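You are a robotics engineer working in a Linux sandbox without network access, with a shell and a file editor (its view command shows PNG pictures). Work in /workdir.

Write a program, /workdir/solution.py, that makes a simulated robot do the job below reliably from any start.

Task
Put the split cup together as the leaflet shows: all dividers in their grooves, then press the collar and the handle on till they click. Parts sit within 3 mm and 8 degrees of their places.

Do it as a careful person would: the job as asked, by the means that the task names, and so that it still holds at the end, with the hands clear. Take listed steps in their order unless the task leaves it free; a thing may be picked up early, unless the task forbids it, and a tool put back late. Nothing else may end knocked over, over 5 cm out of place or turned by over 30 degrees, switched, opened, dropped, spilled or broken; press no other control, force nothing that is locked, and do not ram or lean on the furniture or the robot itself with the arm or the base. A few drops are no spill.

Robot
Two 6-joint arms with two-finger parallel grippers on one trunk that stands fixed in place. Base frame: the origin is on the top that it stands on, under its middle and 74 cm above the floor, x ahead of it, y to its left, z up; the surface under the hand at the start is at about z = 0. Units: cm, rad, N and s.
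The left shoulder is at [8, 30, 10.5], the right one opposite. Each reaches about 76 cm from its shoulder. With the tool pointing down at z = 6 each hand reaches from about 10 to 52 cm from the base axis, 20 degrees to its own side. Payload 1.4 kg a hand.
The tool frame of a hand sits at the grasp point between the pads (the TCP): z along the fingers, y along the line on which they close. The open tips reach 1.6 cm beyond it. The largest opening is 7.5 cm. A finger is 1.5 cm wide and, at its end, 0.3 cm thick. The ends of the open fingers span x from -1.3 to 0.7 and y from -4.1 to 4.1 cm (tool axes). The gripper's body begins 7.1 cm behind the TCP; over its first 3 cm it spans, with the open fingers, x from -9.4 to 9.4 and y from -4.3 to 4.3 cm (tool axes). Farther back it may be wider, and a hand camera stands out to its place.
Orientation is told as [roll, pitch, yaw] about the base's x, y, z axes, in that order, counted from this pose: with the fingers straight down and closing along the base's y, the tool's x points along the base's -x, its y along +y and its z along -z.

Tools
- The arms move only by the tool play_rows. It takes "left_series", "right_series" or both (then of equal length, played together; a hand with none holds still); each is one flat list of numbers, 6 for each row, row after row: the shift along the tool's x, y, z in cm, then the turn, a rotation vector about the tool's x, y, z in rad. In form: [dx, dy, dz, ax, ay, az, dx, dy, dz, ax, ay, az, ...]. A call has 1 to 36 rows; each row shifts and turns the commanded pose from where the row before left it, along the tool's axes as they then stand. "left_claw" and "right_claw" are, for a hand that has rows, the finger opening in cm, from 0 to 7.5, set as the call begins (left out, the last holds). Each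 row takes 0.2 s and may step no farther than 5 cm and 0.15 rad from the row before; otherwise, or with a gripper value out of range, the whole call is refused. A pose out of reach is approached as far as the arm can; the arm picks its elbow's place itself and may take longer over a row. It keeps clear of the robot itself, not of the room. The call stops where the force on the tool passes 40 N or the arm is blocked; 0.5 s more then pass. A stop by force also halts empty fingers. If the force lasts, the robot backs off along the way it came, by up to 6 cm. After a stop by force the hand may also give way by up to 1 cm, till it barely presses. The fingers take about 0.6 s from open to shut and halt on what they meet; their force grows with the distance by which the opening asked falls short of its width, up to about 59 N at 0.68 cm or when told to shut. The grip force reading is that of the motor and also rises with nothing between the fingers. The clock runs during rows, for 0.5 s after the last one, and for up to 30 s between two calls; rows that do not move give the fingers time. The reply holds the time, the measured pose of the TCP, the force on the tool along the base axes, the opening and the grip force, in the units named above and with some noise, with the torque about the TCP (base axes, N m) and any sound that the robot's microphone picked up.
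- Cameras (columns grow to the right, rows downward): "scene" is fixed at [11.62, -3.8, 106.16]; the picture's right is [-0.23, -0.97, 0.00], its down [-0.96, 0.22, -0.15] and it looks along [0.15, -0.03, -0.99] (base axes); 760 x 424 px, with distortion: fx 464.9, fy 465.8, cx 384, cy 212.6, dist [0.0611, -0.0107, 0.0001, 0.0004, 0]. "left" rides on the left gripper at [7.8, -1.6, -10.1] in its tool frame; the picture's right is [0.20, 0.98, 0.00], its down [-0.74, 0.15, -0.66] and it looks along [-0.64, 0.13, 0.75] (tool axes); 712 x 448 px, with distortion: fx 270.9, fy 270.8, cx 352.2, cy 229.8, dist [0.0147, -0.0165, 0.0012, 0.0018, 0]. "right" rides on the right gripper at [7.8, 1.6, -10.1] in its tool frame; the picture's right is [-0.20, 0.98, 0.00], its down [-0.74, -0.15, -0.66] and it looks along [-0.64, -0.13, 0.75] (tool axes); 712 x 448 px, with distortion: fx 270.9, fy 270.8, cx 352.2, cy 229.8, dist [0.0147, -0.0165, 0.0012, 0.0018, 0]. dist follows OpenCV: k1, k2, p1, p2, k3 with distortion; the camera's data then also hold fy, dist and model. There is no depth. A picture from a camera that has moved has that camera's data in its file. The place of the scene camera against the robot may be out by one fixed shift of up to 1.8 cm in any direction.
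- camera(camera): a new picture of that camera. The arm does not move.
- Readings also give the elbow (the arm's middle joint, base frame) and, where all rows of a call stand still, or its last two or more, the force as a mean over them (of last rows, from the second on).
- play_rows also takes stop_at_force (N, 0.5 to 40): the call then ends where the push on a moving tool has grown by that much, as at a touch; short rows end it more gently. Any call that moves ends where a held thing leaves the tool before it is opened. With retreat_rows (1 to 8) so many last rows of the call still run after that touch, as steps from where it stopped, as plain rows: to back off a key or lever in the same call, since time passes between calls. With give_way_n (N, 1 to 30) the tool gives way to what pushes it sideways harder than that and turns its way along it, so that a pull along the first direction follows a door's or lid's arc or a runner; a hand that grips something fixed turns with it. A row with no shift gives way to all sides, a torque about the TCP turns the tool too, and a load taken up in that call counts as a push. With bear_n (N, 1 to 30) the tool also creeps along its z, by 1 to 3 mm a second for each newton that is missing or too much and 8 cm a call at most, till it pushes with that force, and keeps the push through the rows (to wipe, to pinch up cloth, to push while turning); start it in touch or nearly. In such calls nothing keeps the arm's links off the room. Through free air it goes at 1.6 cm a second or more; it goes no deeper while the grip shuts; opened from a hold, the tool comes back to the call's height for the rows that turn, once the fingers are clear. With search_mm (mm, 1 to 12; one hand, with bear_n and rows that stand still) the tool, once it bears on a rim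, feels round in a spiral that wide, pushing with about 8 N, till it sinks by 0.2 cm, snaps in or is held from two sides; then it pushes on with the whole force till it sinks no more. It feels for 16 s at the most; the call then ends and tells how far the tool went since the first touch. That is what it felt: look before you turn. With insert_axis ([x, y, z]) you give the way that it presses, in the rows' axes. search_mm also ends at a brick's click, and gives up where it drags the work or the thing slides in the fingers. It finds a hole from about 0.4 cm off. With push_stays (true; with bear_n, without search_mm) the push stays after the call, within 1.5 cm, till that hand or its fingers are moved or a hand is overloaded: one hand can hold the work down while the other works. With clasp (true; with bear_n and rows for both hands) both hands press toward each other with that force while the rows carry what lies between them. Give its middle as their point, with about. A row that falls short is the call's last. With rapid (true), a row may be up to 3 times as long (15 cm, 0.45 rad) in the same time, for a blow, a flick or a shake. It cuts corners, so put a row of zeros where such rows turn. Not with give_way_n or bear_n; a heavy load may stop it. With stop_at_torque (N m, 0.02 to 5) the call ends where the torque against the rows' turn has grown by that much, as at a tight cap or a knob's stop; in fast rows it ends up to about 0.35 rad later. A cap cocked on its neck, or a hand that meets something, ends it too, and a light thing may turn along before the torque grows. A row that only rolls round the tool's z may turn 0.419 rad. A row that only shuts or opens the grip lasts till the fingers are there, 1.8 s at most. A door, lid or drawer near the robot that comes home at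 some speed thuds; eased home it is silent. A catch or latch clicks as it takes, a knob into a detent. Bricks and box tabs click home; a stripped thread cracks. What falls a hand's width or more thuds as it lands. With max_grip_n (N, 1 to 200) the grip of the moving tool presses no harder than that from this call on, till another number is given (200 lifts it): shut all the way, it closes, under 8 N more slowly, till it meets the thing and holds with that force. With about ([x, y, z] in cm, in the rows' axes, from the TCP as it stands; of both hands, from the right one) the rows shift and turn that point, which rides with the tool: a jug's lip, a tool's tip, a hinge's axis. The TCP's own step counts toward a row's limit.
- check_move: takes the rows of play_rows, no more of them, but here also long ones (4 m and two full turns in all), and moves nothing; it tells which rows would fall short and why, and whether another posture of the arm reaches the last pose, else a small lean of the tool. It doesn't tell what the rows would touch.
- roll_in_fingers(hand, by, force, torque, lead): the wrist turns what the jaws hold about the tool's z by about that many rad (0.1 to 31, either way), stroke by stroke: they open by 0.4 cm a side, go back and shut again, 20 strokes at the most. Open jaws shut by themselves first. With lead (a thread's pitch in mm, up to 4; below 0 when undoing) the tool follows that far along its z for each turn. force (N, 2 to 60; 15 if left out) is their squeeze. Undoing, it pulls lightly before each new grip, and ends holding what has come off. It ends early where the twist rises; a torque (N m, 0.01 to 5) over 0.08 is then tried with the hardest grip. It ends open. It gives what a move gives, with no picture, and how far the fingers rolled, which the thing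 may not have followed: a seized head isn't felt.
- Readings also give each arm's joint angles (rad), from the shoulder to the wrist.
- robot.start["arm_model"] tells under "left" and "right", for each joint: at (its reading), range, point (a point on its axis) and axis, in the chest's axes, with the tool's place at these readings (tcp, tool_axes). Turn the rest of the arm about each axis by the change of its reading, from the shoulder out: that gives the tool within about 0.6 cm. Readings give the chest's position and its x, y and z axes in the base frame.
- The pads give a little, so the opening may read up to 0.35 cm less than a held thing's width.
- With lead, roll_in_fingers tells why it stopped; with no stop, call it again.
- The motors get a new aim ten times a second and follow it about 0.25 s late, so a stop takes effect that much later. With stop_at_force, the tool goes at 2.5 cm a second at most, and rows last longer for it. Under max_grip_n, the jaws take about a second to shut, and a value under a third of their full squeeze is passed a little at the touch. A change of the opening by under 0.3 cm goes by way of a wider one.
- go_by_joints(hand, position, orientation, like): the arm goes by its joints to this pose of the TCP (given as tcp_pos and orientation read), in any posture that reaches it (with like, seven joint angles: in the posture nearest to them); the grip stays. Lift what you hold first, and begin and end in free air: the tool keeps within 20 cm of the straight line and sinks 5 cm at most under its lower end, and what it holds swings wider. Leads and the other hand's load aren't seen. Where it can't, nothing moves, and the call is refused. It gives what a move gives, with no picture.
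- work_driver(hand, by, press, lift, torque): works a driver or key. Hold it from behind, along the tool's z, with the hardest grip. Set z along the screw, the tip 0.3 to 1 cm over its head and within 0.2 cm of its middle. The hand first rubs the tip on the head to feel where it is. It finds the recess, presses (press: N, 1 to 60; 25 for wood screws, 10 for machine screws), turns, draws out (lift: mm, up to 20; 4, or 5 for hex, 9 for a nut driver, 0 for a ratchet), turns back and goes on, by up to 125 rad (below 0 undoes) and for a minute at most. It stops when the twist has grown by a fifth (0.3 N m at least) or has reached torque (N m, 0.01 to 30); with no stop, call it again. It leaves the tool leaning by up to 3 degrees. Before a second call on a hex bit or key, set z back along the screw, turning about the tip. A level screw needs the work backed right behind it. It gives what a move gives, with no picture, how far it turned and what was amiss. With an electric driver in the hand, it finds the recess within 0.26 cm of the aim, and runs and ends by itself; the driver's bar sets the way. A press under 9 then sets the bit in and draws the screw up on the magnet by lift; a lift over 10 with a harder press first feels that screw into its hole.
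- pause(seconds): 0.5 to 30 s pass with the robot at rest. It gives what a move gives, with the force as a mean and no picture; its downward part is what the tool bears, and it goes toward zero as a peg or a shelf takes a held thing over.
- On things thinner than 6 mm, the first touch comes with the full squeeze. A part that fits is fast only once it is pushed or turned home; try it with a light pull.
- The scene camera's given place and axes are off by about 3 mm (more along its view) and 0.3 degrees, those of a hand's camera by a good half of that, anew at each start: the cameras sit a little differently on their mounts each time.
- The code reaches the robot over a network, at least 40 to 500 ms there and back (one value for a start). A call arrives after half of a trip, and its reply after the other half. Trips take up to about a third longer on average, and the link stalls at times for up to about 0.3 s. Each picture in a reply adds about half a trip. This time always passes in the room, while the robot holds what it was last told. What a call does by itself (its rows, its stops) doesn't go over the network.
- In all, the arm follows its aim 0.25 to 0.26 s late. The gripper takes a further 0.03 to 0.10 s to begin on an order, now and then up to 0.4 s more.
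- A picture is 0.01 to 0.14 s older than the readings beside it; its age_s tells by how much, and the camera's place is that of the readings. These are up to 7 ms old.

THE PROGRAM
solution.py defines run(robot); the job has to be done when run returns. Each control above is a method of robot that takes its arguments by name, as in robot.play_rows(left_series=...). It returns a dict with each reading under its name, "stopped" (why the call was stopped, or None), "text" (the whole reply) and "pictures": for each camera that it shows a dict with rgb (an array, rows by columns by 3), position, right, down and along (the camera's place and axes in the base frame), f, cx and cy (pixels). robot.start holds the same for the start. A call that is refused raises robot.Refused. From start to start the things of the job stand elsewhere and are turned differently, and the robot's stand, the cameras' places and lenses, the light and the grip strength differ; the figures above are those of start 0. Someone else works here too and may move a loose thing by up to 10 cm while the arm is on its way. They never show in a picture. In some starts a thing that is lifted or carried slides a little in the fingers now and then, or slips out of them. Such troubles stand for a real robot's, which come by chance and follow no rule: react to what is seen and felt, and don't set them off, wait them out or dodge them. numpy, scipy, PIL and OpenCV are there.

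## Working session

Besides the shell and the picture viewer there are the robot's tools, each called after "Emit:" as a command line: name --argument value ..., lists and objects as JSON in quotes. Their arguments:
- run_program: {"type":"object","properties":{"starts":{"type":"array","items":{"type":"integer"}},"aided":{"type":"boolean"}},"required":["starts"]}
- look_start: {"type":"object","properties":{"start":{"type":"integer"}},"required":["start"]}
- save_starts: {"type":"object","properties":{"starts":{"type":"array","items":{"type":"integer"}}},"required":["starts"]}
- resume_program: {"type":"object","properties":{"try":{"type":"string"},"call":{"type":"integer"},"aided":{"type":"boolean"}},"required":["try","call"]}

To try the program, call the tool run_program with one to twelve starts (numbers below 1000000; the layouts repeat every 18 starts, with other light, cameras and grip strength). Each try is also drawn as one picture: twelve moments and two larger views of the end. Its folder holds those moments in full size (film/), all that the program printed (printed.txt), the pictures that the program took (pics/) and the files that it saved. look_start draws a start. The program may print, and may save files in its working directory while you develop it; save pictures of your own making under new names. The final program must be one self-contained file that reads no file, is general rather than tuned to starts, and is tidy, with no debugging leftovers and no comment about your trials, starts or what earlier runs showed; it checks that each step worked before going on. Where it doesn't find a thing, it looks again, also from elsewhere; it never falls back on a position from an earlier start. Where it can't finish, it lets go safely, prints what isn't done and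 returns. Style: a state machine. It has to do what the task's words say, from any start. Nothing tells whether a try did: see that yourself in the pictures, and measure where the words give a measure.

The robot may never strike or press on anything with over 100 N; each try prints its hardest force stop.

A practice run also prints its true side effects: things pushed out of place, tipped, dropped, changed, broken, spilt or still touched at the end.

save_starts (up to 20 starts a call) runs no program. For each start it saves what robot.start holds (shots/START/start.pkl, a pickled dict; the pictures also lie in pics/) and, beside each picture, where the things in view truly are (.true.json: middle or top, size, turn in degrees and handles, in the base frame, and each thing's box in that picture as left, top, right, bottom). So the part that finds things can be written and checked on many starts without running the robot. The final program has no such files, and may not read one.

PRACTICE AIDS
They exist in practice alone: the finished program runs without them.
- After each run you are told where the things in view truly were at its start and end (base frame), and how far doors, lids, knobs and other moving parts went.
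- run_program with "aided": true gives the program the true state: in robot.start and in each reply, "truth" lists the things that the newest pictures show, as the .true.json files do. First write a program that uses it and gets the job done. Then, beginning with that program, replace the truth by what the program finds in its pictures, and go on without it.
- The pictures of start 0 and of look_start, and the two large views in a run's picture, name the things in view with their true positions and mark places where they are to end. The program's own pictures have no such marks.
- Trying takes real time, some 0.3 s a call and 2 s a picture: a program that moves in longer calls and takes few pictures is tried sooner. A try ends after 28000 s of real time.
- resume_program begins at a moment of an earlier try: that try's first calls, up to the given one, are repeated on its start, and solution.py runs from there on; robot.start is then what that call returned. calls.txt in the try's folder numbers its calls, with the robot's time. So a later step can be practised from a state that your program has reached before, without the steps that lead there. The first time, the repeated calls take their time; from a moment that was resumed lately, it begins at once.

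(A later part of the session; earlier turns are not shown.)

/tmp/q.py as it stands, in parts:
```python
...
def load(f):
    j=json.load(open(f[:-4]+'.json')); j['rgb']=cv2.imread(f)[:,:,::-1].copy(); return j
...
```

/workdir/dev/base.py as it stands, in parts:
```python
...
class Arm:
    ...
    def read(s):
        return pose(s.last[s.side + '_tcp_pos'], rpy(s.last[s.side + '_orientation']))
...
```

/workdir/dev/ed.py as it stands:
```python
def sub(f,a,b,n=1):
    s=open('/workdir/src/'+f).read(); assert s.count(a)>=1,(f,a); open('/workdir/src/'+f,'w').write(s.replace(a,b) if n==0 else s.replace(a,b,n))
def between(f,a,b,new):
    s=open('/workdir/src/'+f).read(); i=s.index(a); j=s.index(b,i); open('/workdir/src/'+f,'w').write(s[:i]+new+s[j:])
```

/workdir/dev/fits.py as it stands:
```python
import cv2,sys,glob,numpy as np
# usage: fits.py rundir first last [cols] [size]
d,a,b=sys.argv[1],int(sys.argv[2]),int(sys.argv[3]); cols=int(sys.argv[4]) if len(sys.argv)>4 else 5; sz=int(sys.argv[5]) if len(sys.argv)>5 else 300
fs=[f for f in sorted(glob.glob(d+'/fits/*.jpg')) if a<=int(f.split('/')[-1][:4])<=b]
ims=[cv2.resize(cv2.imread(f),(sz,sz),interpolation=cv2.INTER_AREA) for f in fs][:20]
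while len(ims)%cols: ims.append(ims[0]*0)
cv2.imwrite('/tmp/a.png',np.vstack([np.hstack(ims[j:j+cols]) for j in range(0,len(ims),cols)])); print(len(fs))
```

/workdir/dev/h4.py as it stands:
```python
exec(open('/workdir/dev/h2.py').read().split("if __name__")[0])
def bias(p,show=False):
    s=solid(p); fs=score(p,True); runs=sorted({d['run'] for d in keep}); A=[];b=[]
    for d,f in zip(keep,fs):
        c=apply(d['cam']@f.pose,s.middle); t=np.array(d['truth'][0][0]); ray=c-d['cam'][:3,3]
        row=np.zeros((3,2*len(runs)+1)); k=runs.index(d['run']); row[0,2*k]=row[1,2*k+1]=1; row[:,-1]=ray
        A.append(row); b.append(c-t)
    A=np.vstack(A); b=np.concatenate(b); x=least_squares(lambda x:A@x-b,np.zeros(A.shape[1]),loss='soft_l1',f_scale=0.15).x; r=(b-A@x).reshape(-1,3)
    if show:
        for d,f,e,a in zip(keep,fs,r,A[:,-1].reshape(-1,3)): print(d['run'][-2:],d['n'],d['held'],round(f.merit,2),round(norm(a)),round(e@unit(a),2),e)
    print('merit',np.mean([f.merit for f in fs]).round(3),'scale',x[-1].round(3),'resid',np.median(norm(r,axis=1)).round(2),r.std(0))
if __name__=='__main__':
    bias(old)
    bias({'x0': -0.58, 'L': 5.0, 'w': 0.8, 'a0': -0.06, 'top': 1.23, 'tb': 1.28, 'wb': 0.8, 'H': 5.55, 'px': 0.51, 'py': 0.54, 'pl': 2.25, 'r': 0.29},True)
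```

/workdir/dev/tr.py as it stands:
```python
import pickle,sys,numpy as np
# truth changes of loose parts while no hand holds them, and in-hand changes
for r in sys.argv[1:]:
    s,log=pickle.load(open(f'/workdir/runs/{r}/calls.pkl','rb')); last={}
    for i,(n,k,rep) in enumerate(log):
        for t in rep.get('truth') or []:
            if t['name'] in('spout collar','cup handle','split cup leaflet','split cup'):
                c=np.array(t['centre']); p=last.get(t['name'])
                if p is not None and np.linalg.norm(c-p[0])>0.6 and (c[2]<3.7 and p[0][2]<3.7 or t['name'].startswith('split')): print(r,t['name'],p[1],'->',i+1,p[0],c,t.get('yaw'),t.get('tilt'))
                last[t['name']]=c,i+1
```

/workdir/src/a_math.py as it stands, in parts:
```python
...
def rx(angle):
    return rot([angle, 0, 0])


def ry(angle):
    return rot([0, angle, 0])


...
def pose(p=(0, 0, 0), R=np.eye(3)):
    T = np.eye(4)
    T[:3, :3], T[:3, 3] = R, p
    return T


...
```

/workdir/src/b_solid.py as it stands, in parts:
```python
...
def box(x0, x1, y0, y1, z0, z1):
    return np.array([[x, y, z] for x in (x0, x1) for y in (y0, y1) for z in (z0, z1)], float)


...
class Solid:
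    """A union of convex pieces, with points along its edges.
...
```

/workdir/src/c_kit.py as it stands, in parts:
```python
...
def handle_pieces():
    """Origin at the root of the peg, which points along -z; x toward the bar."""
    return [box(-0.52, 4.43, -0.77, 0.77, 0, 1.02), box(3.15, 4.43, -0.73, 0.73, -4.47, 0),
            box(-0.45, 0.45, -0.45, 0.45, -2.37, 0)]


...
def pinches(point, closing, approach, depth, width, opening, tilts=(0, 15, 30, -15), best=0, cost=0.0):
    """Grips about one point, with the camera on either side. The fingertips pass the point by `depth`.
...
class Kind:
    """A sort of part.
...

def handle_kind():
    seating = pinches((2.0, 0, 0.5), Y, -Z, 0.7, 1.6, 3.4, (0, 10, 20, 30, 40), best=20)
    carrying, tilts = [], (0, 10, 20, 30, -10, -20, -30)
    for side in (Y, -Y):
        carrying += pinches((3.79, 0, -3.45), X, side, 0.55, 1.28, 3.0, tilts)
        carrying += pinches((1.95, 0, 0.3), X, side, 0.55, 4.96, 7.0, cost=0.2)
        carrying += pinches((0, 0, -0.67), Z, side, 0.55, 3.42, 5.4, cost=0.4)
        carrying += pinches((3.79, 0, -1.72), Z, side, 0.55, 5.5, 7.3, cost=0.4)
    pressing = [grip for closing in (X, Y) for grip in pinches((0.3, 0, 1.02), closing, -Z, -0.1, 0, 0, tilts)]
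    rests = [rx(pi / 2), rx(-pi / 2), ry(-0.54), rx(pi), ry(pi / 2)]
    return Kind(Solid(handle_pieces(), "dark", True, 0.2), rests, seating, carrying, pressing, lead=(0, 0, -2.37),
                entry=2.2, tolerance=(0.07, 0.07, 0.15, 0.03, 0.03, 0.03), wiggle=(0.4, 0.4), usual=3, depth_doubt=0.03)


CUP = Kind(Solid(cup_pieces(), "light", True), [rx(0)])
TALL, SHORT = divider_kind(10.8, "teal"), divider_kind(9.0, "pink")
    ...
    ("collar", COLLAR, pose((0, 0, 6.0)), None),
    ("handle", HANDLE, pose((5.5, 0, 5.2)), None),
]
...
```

```bash
cd /workdir/dev; sed -i '1s/.*/exec(open("\/workdir\/dev\/h4.py").read().rsplit("if __name__",1)[0])/' h5.py; timeout 570 python3 h5.py
```

```text
0.7217603891971266
r 0.36 0.726; rp 0.15 0.728; w 0.78 0.728; tb 1.28 0.728; top 1.23 0.728; a0 -0.06 0.728; x0 -0.56 0.728; px 0.47 0.728; py 0.47 0.728; pl 2.2 0.73; H 5.56 0.732; r 0.335 0.735; rp 0.15 0.735; w 0.78 0.735; tb 1.28 0.735; top 1.23 0.735; a0 -0.06 0.735; x0 -0.56 0.735; px 0.47 0.735; py 0.495 0.736; pl 2.2 0.736; H 5.535 0.738; {'x0': -0.56, 'L': 4.94, 'w': 0.78, 'a0': -0.06, 'top': 1.23, 'tb': 1.28, 'H': 5.535, 'px': 0.47, 'py': 0.495, 'pl': 2.2, 'r': 0.335, 'rp': 0.15}
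merit 0.738 scale -0.003 resid 0.29 [0.19 0.23 0.2 ]
```

```bash
cd /workdir/dev; cat ed.py; python3 - <<'E'
exec(open('/workdir/dev/h4.py').read().rsplit("if __name__",1)[0])
for r in (0.25,0.3):
  for px in (0.49,0.52):
    bias({'x0': -0.56, 'L': 4.94, 'w': 0.78,'wb':0.78, 'a0': -0.06, 'top': 1.23, 'tb': 1.28, 'H': 5.52, 'px': px, 'py': px, 'pl': 2.24, 'r': r})
E
grep -h -A6 '"cup handle"' ../shots/{0,1,2,3,4,5,6,7,8,9}/pics/000_scene.true.json | head -30; python3 - <<'E'
import json
for i in range(18):
    print([ (x['centre'],x['size'],x.get('tilt')) for x in json.load(open(f'/workdir/shots/{i}/pics/000_scene.true.json'))['things'] if x['name']=='cup handle'])
E
```

```text
def sub(f,a,b,n=1):
    s=open('/workdir/src/'+f).read(); assert s.count(a)>=1,(f,a); open('/workdir/src/'+f,'w').write(s.replace(a,b) if n==0 else s.replace(a,b,n))
def between(f,a,b,new):
    s=open('/workdir/src/'+f).read(); i=s.index(a); j=s.index(b,i); open('/workdir/src/'+f,'w').write(s[:i]+new+s[j:])
merit 0.715 scale 0.0 resid 0.31 [0.2  0.23 0.21]
merit 0.712 scale 0.002 resid 0.33 [0.2  0.23 0.22]
merit 0.724 scale -0.003 resid 0.31 [0.2  0.22 0.2 ]
merit 0.725 scale -0.002 resid 0.31 [0.2  0.23 0.21]
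{"time_s": 0.0, "things": [{"name": "tall divider", "centre": [26.5, 6.0, 7.2], "size": [7.9, 0.3, 10.8], "yaw": -90.0, "tilt": 0, "foot_top_z": [1.8, 12.6], "box": [308, 227, 346, 240]}, {"name": "tall divider", "centre": [33.5, 18.0, 7.2], "size": [7.9, 0.3, 10.8], "yaw": -90.0, "tilt": 0, "foot_top_z": [1.8, 12.6], "box": [246, 207, 289, 221]}, {"name": "short divider", "centre": [26.5, 18.0, 6.3], "size": [7.9, 0.3, 9.0], "yaw": -90.0, "tilt": 0, "foot_top_z": [1.8, 10.8], "box": [251, 240, 294, 251]}, {"name": "short divider", "centre": [33.5, 6.0, 6.3], "size": [7.9, 0.3, 9.0], "yaw": -90.0, "tilt": 0, "foot_top_z": [1.8, 10.8], "box": [301, 196, 340, 209]}, {"name": "spout collar", "centre": [38.0, -35.1, 2.7], "size": [12.0, 9.7, 1.8], "yaw": -168.0, "tilt": 0, "foot_top_z": [1.8, 3.6], "box": [468, 121, 511, 178]}, {"name": "cup handle", "centre": [47.3, -14.1, 2.6], "size": [5.0, 1.6, 5.5], "yaw": 137.0, "tilt": 90, "foot_top_z": [1.8, 3.4], "box": [380, 114, 403, 144]}, {"name": "split cup", "centre": [29.5, -9.1, 5.3], "size": [10.7, 9.0, 7.0], "yaw": -90.0, "tilt": 0, "foot_top_z": [1.8, 8.8], "box": [363, 180, 416, 232]}, {"name": "divider board", "centre": [35.5, -8.0, 3.4], "size": [72.0, 32.0, 6.8], "yaw": -90.0, "tilt": 0, "foot_top_z": [0.0, 6.8], "box": [215, 102, 542, 289]}, {"name": "folded teal painting shirt", "centre": [38.0, 56.5, 3.1], "size": [18.9, 22.9, 2.1], "yaw": -89.0, "tilt": 0, "foot_top_z": [2.1, 4.2], "box": [42, 182, 140, 292]}, {"name": "folded teal painting shirt", "centre": [39.0, 56.9, 1.0], "size": [18.9, 22.9, 2.1], "yaw": -91.0, "tilt": 0, "foot_top_z": [-0.2, 2.2], "box": [64, 183, 113, 195]}, {"name": "split cup leaflet", "centre": [63.1, -10.8, 13.3], "size": [42.0, 19.3, 26.5], "yaw": -90.0, "tilt": 0, "foot_top_z": [0.0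, 26.5], "box": [244, -2, 464, 128]}, {"name": "red long-sleeved shirt", "centre": [11.2, 57.4, 2.5], "corners": [[2.9, 64.8, 2.0], [11.1, 46.5, 3.2], [19.6, 55.6, 4.3], [12.2, 69.6, 0.3]], "top_z": 7.8, "box": [45, 318, 157, 410]}]}
--
{"time_s": 0.0, "things": [{"name": "tall divider", "centre": [26.5, 6.0, 7.2], "size": [7.9, 0.3, 10.8], "yaw": -90.0, "tilt": 0, "foot_top_z": [1.8, 12.6], "box": [326, 230, 357, 253]}, {"name": "tall divider", "centre": [33.5, 18.0, 7.2], "size": [7.9, 0.3, 10.8], "yaw": -90.0, "tilt": 0, "foot_top_z": [1.8, 12.6], "box": [265, 234, 300, 257]}, {"name": "short divider", "centre": [26.5, 18.0, 6.3], "size": [7.9, 0.3, 9.0], "yaw": -90.0, "tilt": 0, "foot_top_z": [1.8, 10.8], "box": [281, 260, 316, 281]}, {"name": "short divider", "centre": [33.5, 6.0, 6.3], "size": [7.9, 0.3, 9.0], "yaw": -90.0, "tilt": 0, "foot_top_z": [1.8, 10.8], "box": [310, 205, 342, 229]}, {"name": "spout collar", "centre": [29.8, -24.7, 2.7], "size": [12.0, 9.7, 1.8], "yaw": 135.0, "tilt": 0, "foot_top_z": [1.8, 3.6], "box": [416, 141, 460, 191]}, {"name": "cup handle", "centre": [42.7, 9.4, 2.6], "size": [5.0, 1.6, 5.5], "yaw": -104.0, "tilt": 90, "foot_top_z": [1.8, 3.4], "box": [286, 183, 309, 211]}, {"name": "split cup", "centre": [29.5, -9.1, 5.3], "size": [10.7, 9.0, 7.0], "yaw": -90.0, "tilt": 0, "foot_top_z": [1.8, 8.8], "box": [359, 171, 409, 226]}, {"name": "divider board", "centre": [35.5, -8.0, 3.4], "size": [72.0, 32.0, 6.8], "yaw": -90.0, "tilt": 0, "foot_top_z": [0.0, 6.8], "box": [216, 80, 506, 321]}, {"name": "folded teal painting shirt", "centre": [38.0, 56.5, 3.1], "size": [18.9, 22.9, 2.1], "yaw": -89.0, "tilt": 0, "foot_top_z": [2.1, 4.2], "box": [67, 271, 170, 391]}, {"name": "folded teal painting shirt", "centre": [39.0, 56.9, 1.0], "size":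 [18.9, 22.9, 2.1], "yaw": -91.0, "tilt": 0, "foot_top_z": [-0.2, 2.2]}, {"name": "split cup leaflet", "centre": [63.0, -8.0, 13.3], "size": [42.0, 19.3, 26.5], "yaw": -90.0, "tilt": 0, "foot_top_z": [0.0, 26.5], "box": [184, -3, 398, 173]}, {"name": "red long-sleeved shirt", "centre": [11.2, 57.4, 2.5], "corners": [[2.9, 64.8, 2.0], [11.1, 46.5, 3.2], [19.6, 55.6, 4.3], [12.2, 69.6, 0.3]], "top_z": 7.8, "box": [146, 387, 226, 429]}]}
--
{"time_s": 0.0, "things": [{"name": "tall divider", "centre": [26.5, 16.0, 7.2], "size": [7.9, 0.3, 10.8], "yaw": -90.0, "tilt": 0, "foot_top_z": [1.8, 12.6], "box": [268, 230, 314, 253]}, {"name": "tall divider", "centre": [33.5, 28.0, 7.2], "size": [7.9, 0.3, 10.8], "yaw": -90.0, "tilt": 0, "foot_top_z": [1.8, 12.6], "box": [202, 207, 252, 231]}, {"name": "short divider", "centre": [26.5, 28.0, 6.3], "size": [7.9, 0.3, 9.0], "yaw": -90.0, "tilt": 0, "foot_top_z": [1.8, 10.8], "box": [204, 246, 255, 264]}, {"name": "short divider", "centre": [33.5, 16.0, 6.3], "size": [7.9, 0.3, 9.0], "yaw": -90.0, "tilt": 0, "foot_top_z": [1.8, 10.8], "box": [264, 199, 310, 221]}, {"name": "spout collar", "centre": [34.8, -26.2, 2.7], "size": [12.0, 9.7, 1.8], "yaw": -5.0, "tilt": 0, "foot_top_z": [1.8, 3.6], "box": [459, 145, 512, 199]}, {"name": "cup handle", "centre": [26.4, -24.3, 2.6], "size": [5.0, 1.6, 5.5], "yaw": 179.0, "tilt": 90, "foot_top_z": [1.8, 3.4], "box": [472, 199, 504, 225]}, {"name": "divider board", "centre": [35.5, 2.0, 3.4], "size": [72.0, 32.0, 6.8], "yaw": -90.0, "tilt": 0, "foot_top_z": [0.0, 6.8], "box": [179, 103, 543, 301]}, {"name": "split cup", "centre": [29.5, 0.9, 5.3], "size": [10.7, 9.0, 7.0], "yaw": -90.0, "tilt": 0, "foot_top_z": [1.8, 8.8], "box": [334, 185, 392, 245]}, {"name": "split cup leaflet", "centre": [63.0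, 2.0, 13.3], "size": [42.0, 19.3, 26.5], "yaw": -90.0, "tilt": 0, "foot_top_z": [0.0, 26.5], "box": [201, -3, 433, 142]}, {"name": "folded teal painting shirt", "centre": [38.0, 66.5, 3.1], "size": [18.9, 22.9, 2.1], "yaw": -89.0, "tilt": 0, "foot_top_z": [2.1, 4.2], "box": [-10, 186, 80, 303]}, {"name": "folded teal painting shirt", "centre": [39.0, 66.9, 1.0], "size": [18.9, 22.9, 2.1], "yaw": -91.0, "tilt": 0, "foot_top_z": [-0.2, 2.2], "box": [7, 189, 85, 300]}]}
--
{"time_s": 0.0, "things": [{"name": "tall divider", "centre": [26.5, 16.0, 7.2], "size": [7.9, 0.3, 10.8], "yaw": -90.0, "tilt": 0, "foot_top_z": [1.8, 12.6], "box": [289, 224, 321, 247]}, {"name": "tall divider", "centre": [33.5, 28.0, 7.2], "size": [7.9, 0.3, 10.8], "yaw": -90.0, "tilt": 0, "foot_top_z": [1.8, 12.6], "box": [228, 229, 265, 252]}, {"name": "short divider", "centre": [26.5, 28.0, 6.3], "size": [7.9, 0.3, 9.0], "yaw": -90.0, "tilt": 0, "foot_top_z": [1.8, 10.8], "box": [244, 253, 281, 276]}, {"name": "short divider", "centre": [33.5, 16.0, 6.3], "size": [7.9, 0.3, 9.0], "yaw": -90.0, "tilt": 0, "foot_top_z": [1.8, 10.8], "box": [273, 200, 306, 224]}, {"name": "spout collar", "centre": [24.6, -22.3, 2.7], "size": [12.0, 9.7, 1.8], "yaw": 135.0, "tilt": 0, "foot_top_z": [1.8, 3.6], "box": [413, 133, 456, 182]}, {"name": "cup handle", "centre": [47.7, 4.5, 2.6], "size": [5.0, 1.6, 5.5], "yaw": -131.0, "tilt": 90, "foot_top_z": [1.8, 3.4], "box": [288, 134, 310, 157]}, {"name": "divider board", "centre": [35.5, 2.0, 3.4], "size": [72.0, 32.0, 6.8], "yaw": -90.0, "tilt": 0, "foot_top_z": [0.0, 6.8], "box": [196, 56, 483, 304]}, {"name": "split cup", "centre": [29.5, 0.9, 5.3], "size": [10.7, 9.0, 7.0], "yaw": -90.0, "tilt": 0, "foot_top_z": [1.8, 8.8], "box": [320, 165, 371, 219]}, {"name": "split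 cup leaflet", "centre": [63.0, 2.0, 13.3], "size": [42.0, 19.3, 26.5], "yaw": -90.0, "tilt": 0, "foot_top_z": [0.0, 26.5], "box": [133, -4, 361, 171]}, {"name": "folded teal painting shirt", "centre": [38.0, 66.5, 3.1], "size": [18.9, 22.9, 2.1], "yaw": -89.0, "tilt": 0, "foot_top_z": [2.1, 4.2], "box": [38, 268, 153, 387]}, {"name": "folded teal painting shirt", "centre": [39.0, 66.9, 1.0], "size": [18.9, 22.9, 2.1], "yaw": -91.0, "tilt": 0, "foot_top_z": [-0.2, 2.2], "box": [54, 269, 154, 360]}]}
--
{"time_s": 0.0, "things": [{"name": "tall divider", "centre": [26.5, 6.0, 7.2], "size": [7.9, 0.3, 10.8], "yaw": -90.0, "tilt": 0, "foot_top_z": [1.8, 12.6], "box": [309, 239, 337, 275]}, {"name": "tall divider", "centre": [33.5, 18.0, 7.2], "size": [7.9, 0.3, 10.8], "yaw": -90.0, "tilt": 0, "foot_top_z": [1.8, 12.6], "box": [242, 264, 277, 301]}, {"name": "short divider", "centre": [26.5, 18.0, 6.3], "size": [7.9, 0.3, 9.0], "yaw": -90.0, "tilt": 0, "foot_top_z": [1.8, 10.8], "box": [269, 285, 301, 321]}, {"name": "short divider", "centre": [33.5, 6.0, 6.3], "size": [7.9, 0.3, 9.0], "yaw": -90.0, "tilt": 0, "foot_top_z": [1.8, 10.8], "box": [283, 220, 313, 256]}, {"name": "spout collar", "centre": [22.5, -29.3, 2.7], "size": [12.0, 9.7, 1.8], "yaw": -14.0, "tilt": 0, "foot_top_z": [1.8, 3.6], "box": [402, 125, 456, 177]}, {"name": "cup handle", "centre": [44.3, -22.0, 3.6], "size": [5.0, 1.6, 5.5], "yaw": -154.0, "tilt": 31, "foot_top_z": [-0.1, 7.2], "box": [326, 114, 356, 132]}, {"name": "split cup", "centre": [29.5, -9.1, 5.3], "size": [10.7, 9.0, 7.0], "yaw": -90.0, "tilt": 0, "foot_top_z": [1.8, 8.8], "box": [324, 169, 380, 230]}, {"name": "divider board", "centre": [35.5, -8.0, 3.4], "size": [72.0, 32.0, 6.8], "yaw": -90.0, "tilt": 0, "foot_top_z": [0.0, 6.8], "box":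 [170, 62, 465, 368]}, {"name": "folded teal painting shirt", "centre": [38.0, 56.5, 3.1], "size": [18.9, 22.9, 2.1], "yaw": -89.0, "tilt": 0, "foot_top_z": [2.1, 4.2], "box": [39, 362, 178, 433]}, {"name": "folded teal painting shirt", "centre": [39.0, 56.9, 1.0], "size": [18.9, 22.9, 2.1], "yaw": -91.0, "tilt": 0, "foot_top_z": [-0.2, 2.2], "box": [45, 363, 140, 421]}, {"name": "split cup leaflet", "centre": [63.0, -8.0, 13.3], "size": [42.0, 19.3, 26.5], "yaw": -90.0, "tilt": 0, "foot_top_z": [0.0, 26.5], "box": [99, -6, 333, 217]}]}
--
{"time_s": 0.0, "things": [{"name": "tall divider", "centre": [26.5, 6.0, 7.2], "size": [7.9, 0.3, 10.8], "yaw": -90.0, "tilt": 0, "foot_top_z": [1.8, 12.6], "box": [323, 228, 349, 258]}, {"name": "tall divider", "centre": [33.5, 18.0, 7.2], "size": [7.9, 0.3, 10.8], "yaw": -90.0, "tilt": 0, "foot_top_z": [1.8, 12.6], "box": [264, 249, 294, 279]}, {"name": "short divider", "centre": [26.5, 18.0, 6.3], "size": [7.9, 0.3, 9.0], "yaw": -90.0, "tilt": 0, "foot_top_z": [1.8, 10.8], "box": [287, 270, 316, 299]}, {"name": "short divider", "centre": [33.5, 6.0, 6.3], "size": [7.9, 0.3, 9.0], "yaw": -90.0, "tilt": 0, "foot_top_z": [1.8, 10.8], "box": [300, 209, 327, 239]}, {"name": "spout collar", "centre": [22.2, -24.6, 2.7], "size": [12.0, 9.7, 1.8], "yaw": -21.0, "tilt": 0, "foot_top_z": [1.8, 3.6], "box": [403, 131, 455, 182]}, {"name": "cup handle", "centre": [36.7, -34.0, 2.6], "size": [5.0, 1.6, 5.5], "yaw": -91.0, "tilt": 90, "foot_top_z": [1.8, 3.4], "box": [401, 83, 425, 112]}, {"name": "split cup", "centre": [29.5, -9.1, 5.3], "size": [10.7, 9.0, 7.0], "yaw": -90.0, "tilt": 0, "foot_top_z": [1.8, 8.8], "box": [339, 161, 390, 217]}, {"name": "divider board", "centre": [35.5, -8.0, 3.4], "size": [72.0, 32.0, 6.8], "yaw": -90.0, "tilt":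 0, "foot_top_z": [0.0, 6.8], "box": [202, 49, 472, 338]}, {"name": "folded teal painting shirt", "centre": [38.0, 56.5, 3.1], "size": [18.9, 22.9, 2.1], "yaw": -89.0, "tilt": 0, "foot_top_z": [2.1, 4.2], "box": [85, 328, 203, 430]}, {"name": "folded teal painting shirt", "centre": [39.0, 56.9, 1.0], "size": [18.9, 22.9, 2.1], "yaw": -91.0, "tilt": 0, "foot_top_z": [-0.2, 2.2], "box": [96, 328, 170, 376]}, {"name": "split cup leaflet", "centre": [63.0, -8.0, 13.3], "size": [42.0, 19.3, 26.5], "yaw": -90.0, "tilt": 0, "foot_top_z": [0.0, 26.5], "box": [127, -4, 346, 198]}, {"name": "red long-sleeved shirt", "centre": [11.2, 57.4, 2.5], "corners": [[2.9, 64.8, 2.0], [11.1, 46.5, 3.2], [19.6, 55.6, 4.3], [12.2, 69.6, 0.3]], "top_z": 7.8, "box": [243, 423, 253, 426]}]}
--
{"time_s": 0.0, "things": [{"name": "tall divider", "centre": [26.5, 1.0, 7.2], "size": [7.9, 0.3, 10.8], "yaw": -90.0, "tilt": 0, "foot_top_z": [1.8, 12.6], "box": [343, 206, 365, 249]}, {"name": "tall divider", "centre": [33.5, 13.0, 7.2], "size": [7.9, 0.3, 10.8], "yaw": -90.0, "tilt": 0, "foot_top_z": [1.8, 12.6], "box": [337, 170, 357, 212]}, {"name": "short divider", "centre": [26.5, 13.0, 6.3], "size": [7.9, 0.3, 9.0], "yaw": -90.0, "tilt": 0, "foot_top_z": [1.8, 10.8], "box": [315, 187, 335, 224]}, {"name": "short divider", "centre": [33.5, 1.0, 6.3], "size": [7.9, 0.3, 9.0], "yaw": -90.0, "tilt": 0, "foot_top_z": [1.8, 10.8], "box": [366, 199, 386, 237]}, {"name": "spout collar", "centre": [40.2, -31.6, 2.7], "size": [12.0, 9.7, 1.8], "yaw": 29.0, "tilt": 0, "foot_top_z": [1.8, 3.6], "box": [467, 266, 519, 313]}, {"name": "cup handle", "centre": [40.6, -6.9, 2.6], "size": [5.0, 1.6, 5.5], "yaw": -65.0, "tilt": 90, "foot_top_z": [1.8, 3.4]}, {"name": "split cup", "centre": [29.5, -14.1, 5.3], "size":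 [10.7, 9.0, 7.0], "yaw": -90.0, "tilt": 0, "foot_top_z": [1.8, 8.8], "box": [374, 235, 426, 277]}, {"name": "divider board", "centre": [35.5, -13.0, 3.4], "size": [72.0, 32.0, 6.8], "yaw": -90.0, "tilt": 0, "foot_top_z": [0.0, 6.8], "box": [282, 161, 589, 410]}, {"name": "folded teal painting shirt", "centre": [38.0, 51.5, 3.1], "size": [18.9, 22.9, 2.1], "yaw": -89.0, "tilt": 0, "foot_top_z": [2.1, 4.2], "box": [248, 108, 326, 157]}, {"name": "folded teal painting shirt", "centre": [39.0, 51.9, 1.0], "size": [18.9, 22.9, 2.1], "yaw": -91.0, "tilt": 0, "foot_top_z": [-0.2, 2.2], "box": [248, 135, 326, 161]}, {"name": "split cup leaflet", "centre": [63.2, -16.6, 13.3], "size": [42.0, 19.3, 26.5], "yaw": -90.0, "tilt": 0, "foot_top_z": [0.0, 26.5], "box": [433, 89, 621, 286]}, {"name": "red long-sleeved shirt", "centre": [11.2, 52.4, 2.5], "corners": [[2.9, 59.8, 2.0], [11.1, 41.5, 3.2], [19.6, 50.6, 4.3], [12.2, 64.6, 0.3]], "top_z": 7.8, "box": [163, 145, 218, 187]}]}
--
{"time_s": 0.0, "things": [{"name": "tall divider", "centre": [26.5, 6.0, 7.2], "size": [7.9, 0.3, 10.8], "yaw": -90.0, "tilt": 0, "foot_top_z": [1.8, 12.6], "box": [334, 232, 378, 250]}, {"name": "tall divider", "centre": [33.5, 18.0, 7.2], "size": [7.9, 0.3, 10.8], "yaw": -90.0, "tilt": 0, "foot_top_z": [1.8, 12.6], "box": [268, 196, 315, 217]}, {"name": "short divider", "centre": [26.5, 18.0, 6.3], "size": [7.9, 0.3, 9.0], "yaw": -90.0, "tilt": 0, "foot_top_z": [1.8, 10.8], "box": [267, 237, 315, 253]}, {"name": "short divider", "centre": [33.5, 6.0, 6.3], "size": [7.9, 0.3, 9.0], "yaw": -90.0, "tilt": 0, "foot_top_z": [1.8, 10.8], "box": [334, 197, 377, 215]}, {"name": "spout collar", "centre": [45.2, -17.9, 2.7], "size": [12.0, 9.7, 1.8], "yaw": -177.0, "tilt": 0, "foot_top_z": [1.8, 3.6], "box": [448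, 123, 503, 183]}, {"name": "cup handle", "centre": [41.1, 1.8, 2.6], "size": [5.0, 1.6, 5.5], "yaw": 145.0, "tilt": 90, "foot_top_z": [1.8, 3.4], "box": [358, 157, 386, 193]}, {"name": "split cup", "centre": [29.5, -9.1, 5.3], "size": [10.7, 9.0, 7.0], "yaw": -90.0, "tilt": 0, "foot_top_z": [1.8, 8.8], "box": [406, 195, 467, 254]}, {"name": "divider board", "centre": [35.5, -8.0, 3.4], "size": [72.0, 32.0, 6.8], "yaw": -90.0, "tilt": 0, "foot_top_z": [0.0, 6.8], "box": [240, 123, 602, 292]}, {"name": "folded teal painting shirt", "centre": [38.0, 56.5, 3.1], "size": [18.9, 22.9, 2.1], "yaw": -89.0, "tilt": 0, "foot_top_z": [2.1, 4.2], "box": [36, 146, 126, 259]}, {"name": "folded teal painting shirt", "centre": [39.0, 56.9, 1.0], "size": [18.9, 22.9, 2.1], "yaw": -91.0, "tilt": 0, "foot_top_z": [-0.2, 2.2], "box": [74, 149, 138, 258]}, {"name": "split cup leaflet", "centre": [63.2, -9.7, 13.3], "size": [42.0, 19.3, 26.5], "yaw": -90.0, "tilt": 0, "foot_top_z": [0.0, 26.5], "box": [315, -2, 554, 126]}, {"name": "red long-sleeved shirt", "centre": [11.2, 57.4, 2.5], "corners": [[2.9, 64.8, 2.0], [11.1, 46.5, 3.2], [19.6, 55.6, 4.3], [12.2, 69.6, 0.3]], "top_z": 7.8, "box": [-10, 295, 131, 407]}]}
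--
{"time_s": 0.0, "things": [{"name": "tall divider", "centre": [26.5, 6.0, 7.2], "size": [7.9, 0.3, 10.8], "yaw": -90.0, "tilt": 0, "foot_top_z": [1.8, 12.6], "box": [361, 224, 397, 242]}, {"name": "tall divider", "centre": [33.5, 18.0, 7.2], "size": [7.9, 0.3, 10.8], "yaw": -90.0, "tilt": 0, "foot_top_z": [1.8, 12.6], "box": [297, 209, 336, 229]}, {"name": "short divider", "centre": [26.5, 18.0, 6.3], "size": [7.9, 0.3, 9.0], "yaw": -90.0, "tilt": 0, "foot_top_z": [1.8, 10.8], "box": [305, 242, 345, 258]}, {"name": "short divider", "centre": [33.5, 6.0, 6.3], "size": [7.9, 0.3, 9.0], "yaw": -90.0, "tilt": 0, "foot_top_z": [1.8, 10.8], "box": [351, 194, 387, 213]}, {"name": "spout collar", "centre": [44.1, -14.0, 2.7], "size": [12.0, 9.7, 1.8], "yaw": 17.0, "tilt": 0, "foot_top_z": [1.8, 3.6], "box": [407, 110, 462, 162]}, {"name": "cup handle", "centre": [28.1, -26.8, 2.6], "size": [5.0, 1.6, 5.5], "yaw": 144.0, "tilt": 90, "foot_top_z": [1.8, 3.4], "box": [500, 172, 526, 201]}, {"name": "split cup", "centre": [29.5, -9.1, 5.3], "size": [10.7, 9.0, 7.0], "yaw": -90.0, "tilt": 0, "foot_top_z": [1.8, 8.8], "box": [410, 173, 465, 229]}, {"name": "divider board", "centre": [35.5, -8.0, 3.4], "size": [72.0, 32.0, 6.8], "yaw": -90.0, "tilt": 0, "foot_top_z": [0.0, 6.8], "box": [265, 90, 586, 299]}, {"name": "folded teal painting shirt", "centre": [38.0, 56.5, 3.1], "size": [18.9, 22.9, 2.1], "yaw": -89.0, "tilt": 0, "foot_top_z": [2.1, 4.2], "box": [87, 203, 187, 316]}, {"name": "folded teal painting shirt", "centre": [39.0, 56.9, 1.0], "size": [18.9, 22.9, 2.1], "yaw": -91.0, "tilt": 0, "foot_top_z": [-0.2, 2.2], "box": [108, 204, 187, 300]}, {"name": "split cup leaflet", "centre": [63.0, -8.0, 13.3], "size": [42.0, 19.3, 26.5], "yaw": -90.0, "tilt": 0, "foot_top_z": [0.0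, 26.5], "box": [275, -2, 485, 141]}, {"name": "red long-sleeved shirt", "centre": [11.2, 57.4, 2.5], "corners": [[2.9, 64.8, 2.0], [11.1, 46.5, 3.2], [19.6, 55.6, 4.3], [12.2, 69.6, 0.3]], "top_z": 7.8, "box": [98, 339, 214, 431]}]}
--
{"time_s": 0.0, "things": [{"name": "tall divider", "centre": [26.5, 16.0, 7.2], "size": [7.9, 0.3, 10.8], "yaw": -90.0, "tilt": 0, "foot_top_z": [1.8, 12.6], "box": [351, 156, 376, 182]}, {"name": "tall divider", "centre": [33.5, 28.0, 7.2], "size": [7.9, 0.3, 10.8], "yaw": -90.0, "tilt": 0, "foot_top_z": [1.8, 12.6], "box": [333, 105, 359, 135]}, {"name": "short divider", "centre": [26.5, 28.0, 6.3], "size": [7.9, 0.3, 9.0], "yaw": -90.0, "tilt": 0, "foot_top_z": [1.8, 10.8], "box": [315, 127, 342, 155]}, {"name": "short divider", "centre": [33.5, 16.0, 6.3], "size": [7.9, 0.3, 9.0], "yaw": -90.0, "tilt": 0, "foot_top_z": [1.8, 10.8], "box": [369, 135, 394, 163]}, {"name": "spout collar", "centre": [24.5, -22.7, 2.7], "size": [12.0, 9.7, 1.8], "yaw": 86.0, "tilt": 0, "foot_top_z": [1.8, 3.6], "box": [447, 244, 501, 297]}, {"name": "cup handle", "centre": [23.5, 10.6, 2.6], "size": [5.0, 1.6, 5.5], "yaw": -97.0, "tilt": 90, "foot_top_z": [1.8, 3.4], "box": [359, 186, 386, 208]}, {"name": "divider board", "centre": [35.5, 2.0, 3.4], "size": [72.0, 32.0, 6.8], "yaw": -90.0, "tilt": 0, "foot_top_z": [0.0, 6.8], "box": [285, 70, 566, 319]}, {"name": "split cup", "centre": [29.5, 0.9, 5.3], "size": [10.7, 9.0, 7.0], "yaw": -90.0, "tilt": 0, "foot_top_z": [1.8, 8.8], "box": [390, 167, 439, 220]}, {"name": "split cup leaflet", "centre": [63.0, 2.0, 13.3], "size": [42.0, 19.3, 26.5], "yaw": -90.0, "tilt": 0, "foot_top_z": [0.0, 26.5], "box": [407, -5, 626, 181]}, {"name": "folded teal painting shirt", "centre": [38.0, 66.5, 3.1], "size": [18.9,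 22.9, 2.1], "yaw": -89.0, "tilt": 0, "foot_top_z": [2.1, 4.2], "box": [204, -3, 299, 70]}, {"name": "folded teal painting shirt", "centre": [39.0, 66.9, 1.0], "size": [18.9, 22.9, 2.1], "yaw": -91.0, "tilt": 0, "foot_top_z": [-0.2, 2.2], "box": [235, -2, 301, 70]}]}
[([47.3, -14.1, 2.6], [5.0, 1.6, 5.5], 90)]
[([42.7, 9.4, 2.6], [5.0, 1.6, 5.5], 90)]
[([26.4, -24.3, 2.6], [5.0, 1.6, 5.5], 90)]
[([47.7, 4.5, 2.6], [5.0, 1.6, 5.5], 90)]
[([44.3, -22.0, 3.6], [5.0, 1.6, 5.5], 31)]
[([36.7, -34.0, 2.6], [5.0, 1.6, 5.5], 90)]
[([40.6, -6.9, 2.6], [5.0, 1.6, 5.5], 90)]
[([41.1, 1.8, 2.6], [5.0, 1.6, 5.5], 90)]
[([28.1, -26.8, 2.6], [5.0, 1.6, 5.5], 90)]
[([23.5, 10.6, 2.6], [5.0, 1.6, 5.5], 90)]
[([47.9, 6.9, 2.6], [5.0, 1.6, 5.5], 90)]
[([45.6, -2.5, 2.6], [5.0, 1.6, 5.5], 90)]
[([45.0, 10.1, 2.6], [5.0, 1.6, 5.5], 90)]
[([20.3, -11.7, 2.6], [5.0, 1.6, 5.5], 90)]
[([40.7, -34.2, 2.6], [5.0, 1.6, 5.5], 90)]
[([45.8, -6.5, 2.6], [5.0, 1.6, 5.5], 90)]
[([41.6, -0.3, 2.6], [5.0, 1.6, 5.5], 90)]
[([37.2, -8.4, 2.6], [5.0, 1.6, 5.5], 90)]
```

```bash
cd /workdir/dev; python3 - <<'E'
from ed import *
sub('c_kit.py','''    return [box(-0.52, 4.43, -0.77, 0.77, 0, 1.02), box(3.15, 4.43, -0.73, 0.73, -4.47, 0),
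            box(-0.45, 0.45, -0.45, 0.45, -2.37, 0)]''','''    return [box(-0.56, 4.38, -0.78, 0.78, 0, 1.29), box(3.1, 4.38, -0.78, 0.78, -4.23, 0),
            box(-0.5, 0.5, -0.5, 0.5, -2.18, 0)]''')
between('c_kit.py','def handle_kind','CUP = Kind','''def handle_kind():
    seating = pinches((2.0, 0, 0.65), Y, -Z, 0.7, 1.6, 3.4, (0, 10, 20, 30, 40), best=20)
    carrying, tilts = [], (0, 10, 20, 30, -10, -20, -30)
    for side in (Y, -Y):
        carrying += pinches((3.74, 0, -3.25), X, side, 0.55, 1.35, 3.0, tilts)
        carrying += pinches((1.91, 0, 0.5), X, side, 0.55, 4.96, 7.0, cost=0.2)
        carrying += pinches((0, 0, -0.45), Z, side, 0.55, 3.47, 5.4, cost=0.4)
        carrying += pinches((3.74, 0, -1.47), Z, side, 0.55, 5.52, 7.3, cost=0.4)
    pressing = [grip for closing in (X, Y) for grip in pinches((0.3, 0, 1.29), closing, -Z, -0.1, 0, 0, tilts)]
    rests = [rx(pi / 2), rx(-pi / 2), ry(-0.53), rx(pi), ry(pi / 2)]
    return Kind(Solid(handle_pieces(), "dark", True, 0.2, 0.3), rests, seating, carrying, pressing, lead=(0, 0, -2.18),
                entry=2.15, tolerance=(0.07, 0.07, 0.15, 0.03, 0.03, 0.03), wiggle=(0.4, 0.4), usual=3, depth_doubt=0.02)


''')
sub('c_kit.py','pose((5.5, 0, 5.2))','pose((5.5, 0, 5.05))')
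E
python3 build.py; (timeout 500 python3 t2.py 5 0 1 2 3 4 5 6 7 8 > /tmp/t2a.txt 2>&1 &  timeout 500 python3 t2.py 5 9 10 11 12 13 14 15 16 17 > /tmp/t2b.txt 2>&1; wait); cat /tmp/t2a.txt /tmp/t2b.txt | cut -c1-170
```

```text
2102 lines
0 handle 37.9s seatings 6 ('r w1.35 at[ 3.7  1.  -3. ] z[ 0.  0. -1.] room0.15 c0.3', None, None, [31.0, -27.0, 3.0])
1 handle 2.9s seatings 6 ('l w1.35 at[ 3.7  1.2 -3.3] z[ 0.2 -0.  -1. ] room0.18 c0.4', '[-0.   0.3 -0.9] room0.35 c0.5', [22.0, 5.0, 13.0], None)
2 handle 1.1s seatings 7 ('r w1.35 at[ 3.7  1.  -3.5] z[ 0.  0. -1.] room0.43 c0.1', '[ 0.  -0.3 -0.9] room0.22 c0.7', [26.0, -10.0, 14.0], None)
3 handle 5.6s seatings 7 ('l w4.96 at[1.9 1.2 0.6] z[ 0.2 -0.2 -1. ] room0.17 c0.7', '[-0.   0.5 -0.9] room0.33 c0.5', [23.0, 12.0, 17.0], None)
4 handle 0.2s seatings 6 ('r w1.6 at[2.6 0.  1.8] z[ 0.2  0.1 -1. ] room0.22 c0.5', '[-0.   0.6 -0.8] room0.38 c0.6', None, None)
5 handle 1.9s seatings 6 ('r w1.35 at[ 3.7  1.  -3.5] z[-0.  0. -1.] room0.27 c0.2', '[ 0.  -0.5 -0.9] room0.16 c1.2', [26.0, -3.0, 22.0], None)
6 handle 34.7s seatings 6 ('r w1.35 at[ 3.7  1.  -3.5] z[-0. -0. -1.] room0.12 c0.8', None, None, [43.0, 6.0, 3.0])
7 handle 2.9s seatings 6 ('l w4.96 at[1.9 1.2 0.6] z[-0.1 -0.2 -1. ] room0.17 c0.7', '[-0.   0.3 -0.9] room0.35 c0.5', [22.0, 5.0, 13.0], None)
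8 handle 27.1s seatings 6 ('r w1.35 at[ 3.7  1.  -3. ] z[ 0.  0. -1.] room0.40 c0.1', None, None, [31.0, -27.0, 3.0])
9 handle 30.0s seatings 7 ('r w4.96 at[1.9 1.  0.8] z[-0.  0. -1.] room0.21 c0.9', None, None, [35.0, -22.0, 3.0])
10 handle 6.6s seatings 7 ('l w1.35 at[ 3.7  1.2 -3.3] z[-0.1 -0.2 -1. ] room0.14 c0.5', '[-0.   0.3 -0.9] room0.30 c0.5', [23.0, 12.0, 17.0], None)
11 handle 6.3s seatings 6 ('l w4.96 at[ 1.9  1.1 -0.1] z[-0.1 -0.3 -1. ] room0.13 c0.8', '[-0.   0.3 -0.9] room0.33 c0.5', [23.0, 5.0, 18.0], None)
12 handle 11.5s seatings 7 ('l w4.96 at[1.9 1.  0.2] z[-0. -0. -1.] room0.18 c0.4', '[-0.   0.3 -0.9] room0.30 c0.5', [23.0, 5.0, 18.0], None)
13 handle 1.2s seatings 6 ('r w1.35 at[ 3.7  1.  -3.5] z[ 0. -0. -1.] room0.39 c0.5', '[ 0.  -0.5 -0.9] room0.16 c1.2', [26.0, -3.0, 22.0], None)
14 handle 2.3s seatings 6 ('r w1.35 at[ 3.7  1.  -3.5] z[-0.  0. -1.] room0.24 c0.2', '[ 0.  -0.5 -0.9] room0.16 c1.2', [26.0, -3.0, 22.0], None)
15 handle 3.0s seatings 7 ('l w1.35 at[ 3.7  1.1 -3.9] z[-0.1 -0.3 -0.9] room0.11 c1.1', '[-0.   0.3 -0.9] room0.30 c0.5', [23.0, 5.0, 18.0], None)
16 handle 1.3s seatings 6 ('l w4.96 at[1.9 1.  0.2] z[-0. -0. -1.] room0.14 c0.6', '[-0.   0.3 -0.9] room0.36 c0.5', [22.0, 5.0, 13.0], None)
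17 handle 18.1s seatings 6 ('r w1.35 at[ 3.7  1.1 -2.6] z[-0.2  0.3 -0.9] room0.24 c1.2', None, None, [30.0, -26.0, 3.0])
```

Emit:
run_program --starts '[42,45]' --aided true

```text
start 42: the program ran to its end; ended at 844 s after 311 calls; force stops 0; side effects: none; picture: runs/013_start42/film.png
truly, at the start (base frame, cm): tall divider middle [26.5, 1.0, 7.2], turned -90.0 degrees; tall divider middle [33.5, 13.0, 7.2], turned -90.0 degrees; short divider middle [26.5, 13.0, 6.3], turned -90.0 degrees; short divider middle [33.5, 1.0, 6.3], turned -90.0 degrees; spout collar middle [40.2, -31.6, 2.7], turned 29.0 degrees; cup handle middle [40.6, -6.9, 2.6], turned -65.0 degrees; split cup middle [29.5, -14.1, 5.3], turned -90.0 degrees; divider board middle [35.5, -13.0, 3.4], turned -90.0 degrees; folded teal painting shirt middle [38.0, 51.5, 3.1], turned -89.0 degrees; folded teal painting shirt middle [39.0, 51.9, 1.0], turned -91.0 degrees; split cup leaflet middle [63.2, -16.6, 13.3], turned -90.0 degrees
truly, at the end (base frame, cm): tall divider middle [30.3, -12.9, 7.6], turned -90.0 degrees; tall divider middle [28.6, -13.0, 7.6], turned -90.0 degrees; short divider middle [27.0, -12.9, 6.7], turned -90.0 degrees; short divider middle [32.0, -13.0, 6.7], turned -90.0 degrees; spout collar middle [29.5, -11.6, 8.7], turned -91.0 degrees; cup handle middle [29.4, -20.4, 5.4], turned -91.0 degrees; folded teal painting shirt middle [38.0, 51.5, 3.1], turned -89.0 degrees; split cup middle [29.5, -14.0, 5.3], turned -90.0 degrees; folded teal painting shirt middle [39.0, 51.9, 1.0], turned -91.0 degrees; divider board middle [35.5, -13.0, 3.4], turned -90.0 degrees; split cup leaflet middle [63.2, -16.6, 13.3], turned -90.0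 degrees
pick: the fingers did not shut on the collar as they should
The cup is put together.

start 45: the program ran to its end; ended at 753 s after 325 calls; force stops 0; side effects: none; picture: runs/013_start45/film.png
truly, at the start (base frame, cm): tall divider middle [26.5, 16.0, 7.2], turned -90.0 degrees; tall divider middle [33.5, 28.0, 7.2], turned -90.0 degrees; short divider middle [26.5, 28.0, 6.3], turned -90.0 degrees; short divider middle [33.5, 16.0, 6.3], turned -90.0 degrees; spout collar middle [24.5, -22.7, 2.7], turned 86.0 degrees; cup handle middle [23.5, 10.6, 2.6], turned -97.0 degrees; divider board middle [35.5, 2.0, 3.4], turned -90.0 degrees; split cup middle [29.5, 0.9, 5.3], turned -90.0 degrees; split cup leaflet middle [63.0, 2.0, 13.3], turned -90.0 degrees; folded teal painting shirt middle [38.0, 66.5, 3.1], turned -89.0 degrees; folded teal painting shirt middle [39.0, 66.9, 1.0], turned -91.0 degrees
truly, at the end (base frame, cm): tall divider middle [30.3, 2.0, 7.6], turned -90.0 degrees; tall divider middle [28.6, 2.0, 7.6], turned -90.0 degrees; short divider middle [26.9, 2.0, 6.7], turned -90.0 degrees; short divider middle [32.0, 1.9, 6.7], turned -90.0 degrees; spout collar middle [29.5, 3.3, 8.7], turned -90.0 degrees; cup handle middle [29.5, -5.4, 5.4], turned -90.0 degrees; folded teal painting shirt middle [38.0, 66.5, 3.1], turned -89.0 degrees; folded teal painting shirt middle [39.0, 66.9, 1.0], turned -91.0 degrees; split cup middle [29.5, 0.9, 5.3], turned -90.0 degrees; divider board middle [35.5, 2.0, 3.4], turned -90.0 degrees
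The cup is put together.
```

```bash
cd /workdir/dev; cat lg; grep -n "TROUBLE\|PLAN\|!!\|rank\|STATE" ../runs/013_start42/log.txt | cut -c1-190 | sed -n 30,200p
```

```text
#!/bin/bash
# usage: lg rundir from to [all]
awk -v a=${2:-0} -v b=${3:-99999} '{n=substr($1,2)+0; if(n>=a&&n<=b)print}' /workdir/runs/$1*/log.txt | (if [ -z "$4" ]; then grep -v 'merit.*\] *$'; else cat; fi) | sed 's/  */ /g; s/\[ /[/g; s/ \]/]/g; s/ [0-9]*s\]/]/; s/array//g; s/ divider//; s/\([ [-]\)0\./\1./g' | cut -c1-${W:-170}
204:[138 359s] STATE choose first short divider
205:[138 359s] STATE make_plan second short divider
206:[138 359s] PLAN right w0.28 at[0.3 0.  8.9] z[-0.   0.5 -0.9] x[ 0.  -0.9 -0.5] room0.19 c0.2 | seat right w0.28 at[0.3 0.  8.9] z[-0.   0.5 -0.9] x[ 0.  -0.9 -0.5] room0.35 c0.9 | meet 
207:[138 359s] STATE pick second short divider
213:[153 394s] STATE bring second short divider
225:[161 416s] STATE align second short divider
236:[170 425s] STATE engage second short divider
243:[173 428s] STATE lower second short divider
253:[181 445s] STATE check second short divider
260:[183 445s] STATE choose second short divider
261:[183 445s] STATE make_plan collar
262:[183 445s] PLAN right w0.87 at[-0.2 -4.4  2.2] z[ 0.3  0.2 -0.9] x[-0.8 -0.5 -0.3] room0.29 c0.2 | seat None | meet None | spot [ 30. -34.   2.]
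263:[183 445s] STATE pick collar
265:[191 484s]    r:collar               merit 0.53 n 227 mis 15 [-0.17  2.22  0.09] [-1.6  0.6 -0.7] rank1 0.49 
267:[197 497s] TROUBLE the fingers did not shut on the collar as they should
268:[197 497s] STATE recover collar
270:[200 498s] STATE make_plan collar
271:[200 498s] PLAN right w0.87 at[0.2 4.4 2. ] z[ 0. -0. -1.] x[-0.9 -0.5  0. ] room0.27 c0.7 | seat right w0.87 at[0.2 4.4 2. ] z[-0.  0. -1.] x[-0.  1.  0.] room0.07 c1.4 | meet None | sp
272:[200 498s] STATE pick collar
274:[202 513s]    r:collar               merit 0.57 n 269 mis 3 [ 0.21  0.73 -0.12] [ 1.1 -1.1 -0.5] rank1 0.54 
281:[208 530s] STATE bring collar
293:[217 567s] STATE align collar
299:[221 578s] STATE engage collar
306:[224 587s] STATE lower collar
307:[225 595s] !! right None ['heard: snap']
309:[227 599s] STATE check collar
316:[229 599s] STATE choose collar
317:[229 599s] STATE make_plan handle
318:[229 599s] PLAN right w5.52 at[ 4.3  1.1 -1.5] z[-0.1  0.2 -1. ] x[-0.4  0.9  0.3] room0.22 c0.9 | seat None | meet None | spot [45.  5.  3.]
319:[229 599s] STATE pick handle
328:[243 662s] STATE set_down handle
334:[252 693s] STATE make_plan handle
335:[252 693s] PLAN left w1.35 at[ 3.7  1.  -3.5] z[-0. -0. -1.] x[ 0.5  0.9 -0. ] room0.19 c0.3 | seat right w1.6 at[2.4 0.  1.8] z[-0.   0.5 -0.9] x[ 0.  -0.9 -0.5] room0.36 c0.5 | meet [2
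336:[252 693s] STATE pick handle
343:[265 726s] STATE hand_over handle
357:[286 776s] STATE bring handle
361:[290 790s]    r:handle               merit 0.66 n 70 mis 1 [-0.24  0.03 -0.16] [ 0.   2.3 -0.1] rank1 0.69 
362:[290 790s]    l:handle               merit 0.78 n 108 mis 2 [ 0.18 -0.13  0.25] [ 0.2  0.8 -0.1] rank1 0.69 
369:[293 800s] STATE align handle
375:[299 810s] STATE engage handle
382:[302 816s] STATE lower handle
385:[305 825s] !! right None ['heard: snap']
387:[307 828s] STATE check handle
394:[309 828s] STATE choose handle
395:[309 828s] STATE finish handle
396:[311 844s] STATE report handle
```

```bash
cd /workdir/dev; ./lg 013_start42 183 209 all; python3 fits.py ../runs/013_start42 190 209 5 330; python3 tr.py 013_start42
```

```text
[183] l:cup merit .65 n 298 mis 1 [-.03 .01 .01] [-. -. .] 
[183] r:cup merit .77 n 309 mis 0 [.05 .05 -.02] [. -. -.1] 
[183] l:second short merit .79 n 44 mis 0 [-.03 .04 .01] [. -.4 -.2] 
[183] r:second short merit .70 n 26 mis 0 [.02 .01 -.04] [-.3 .2 .1] 
[183] checked h=0.00 [-.04 .07 -.03] [.2 . -.2] sd [.1 .08 .05] [.6 .7 .5] inhand 
[183] [([30.4, -13.0, 7.6], -90.0, 0), ([28.6, -13.0, 7.6], -90.0, 0), ([27.0, -13.0, 6.7], -90.0, 0), ([32.0, -13.0, 6.7], -90.0, 0), ([35.5, -13.0, 3.4], -90.0, 0)]
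[183] STATE choose second short
[183] STATE make_plan collar
[183] PLAN right w0.87 at[-.2 -4.4 2.2] z[.3 .2 -.9] x[-.8 -.5 -.3] room0.29 c0.2 | seat None | meet None | spot [30. -34. 2.]
[183] STATE pick collar
[186] r:collar merit .59 n 218 mis 3 [.01 .77 -.15] [.6 .4 .5] 
[191] r:collar merit .53 n 227 mis 15 [-.17 2.22 .09] [-1.6 .6 -.7] rank1 .49 
[196] grasped [.36 . .66 -. .01 .] right lag [-.1 -.45 -.72] F [-1.88, -3.77, 13.26] open .0 grip 38.0
[197] TROUBLE the fingers did not shut on the collar as they should
[197] STATE recover collar
[200] r:cup merit .42 n 15 mis 0 [.06 .21 -.] [.3 -. -.2] 
[200] STATE make_plan collar
[200] PLAN right w0.87 at[.2 4.4 2.] z[. -. -1.] x[-.9 -.5 .] room0.27 c0.7 | seat right w0.87 at[.2 4.4 2.] z[-. . -1.] x[-. 1. .] room0.07 c1.4 | meet None | spot None
[200] STATE pick collar
[202] r:cup merit .65 n 477 mis 2 [.22 .07 -.1] [-.1 -.3 .2] 
[202] r:collar merit .57 n 269 mis 3 [.21 .73 -.12] [1.1 -1.1 -.5] rank1 .54 
[204] r:cup merit .66 n 200 mis 1 [.03 .06 -.03] [.2 -.1 .1] 
[204] r:collar merit .57 n 257 mis 1 [.02 .04 -.07] [.2 -.1 -.] 
[206] grasped [-.1 . -.02 -. -. -.] right lag [.02 .09 .01] F [1.98, .76, 1.29] open .79 grip 50.3
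[207] lifted right lag [.13 .02 .48] F [-2.7, -.3, -1.7] open .79 grip 49.6
[208] r:cup merit .67 n 190 mis 0 [.08 .03 .02] [.1 -.1 -.1] 
[208] r:collar merit .69 n 279 mis 3 [-.1 -.11 .08] [-1.9 -.5 -.2] 
[208] STATE bring collar
8
013_start42 spout collar 185 -> 186 [ 40.2 -31.6   2.7] [ 39.4 -30.    2.7] 28.0 0
013_start42 spout collar 186 -> 187 [ 39.4 -30.    2.7] [ 38.9 -29.    2.7] 28.0 0
```

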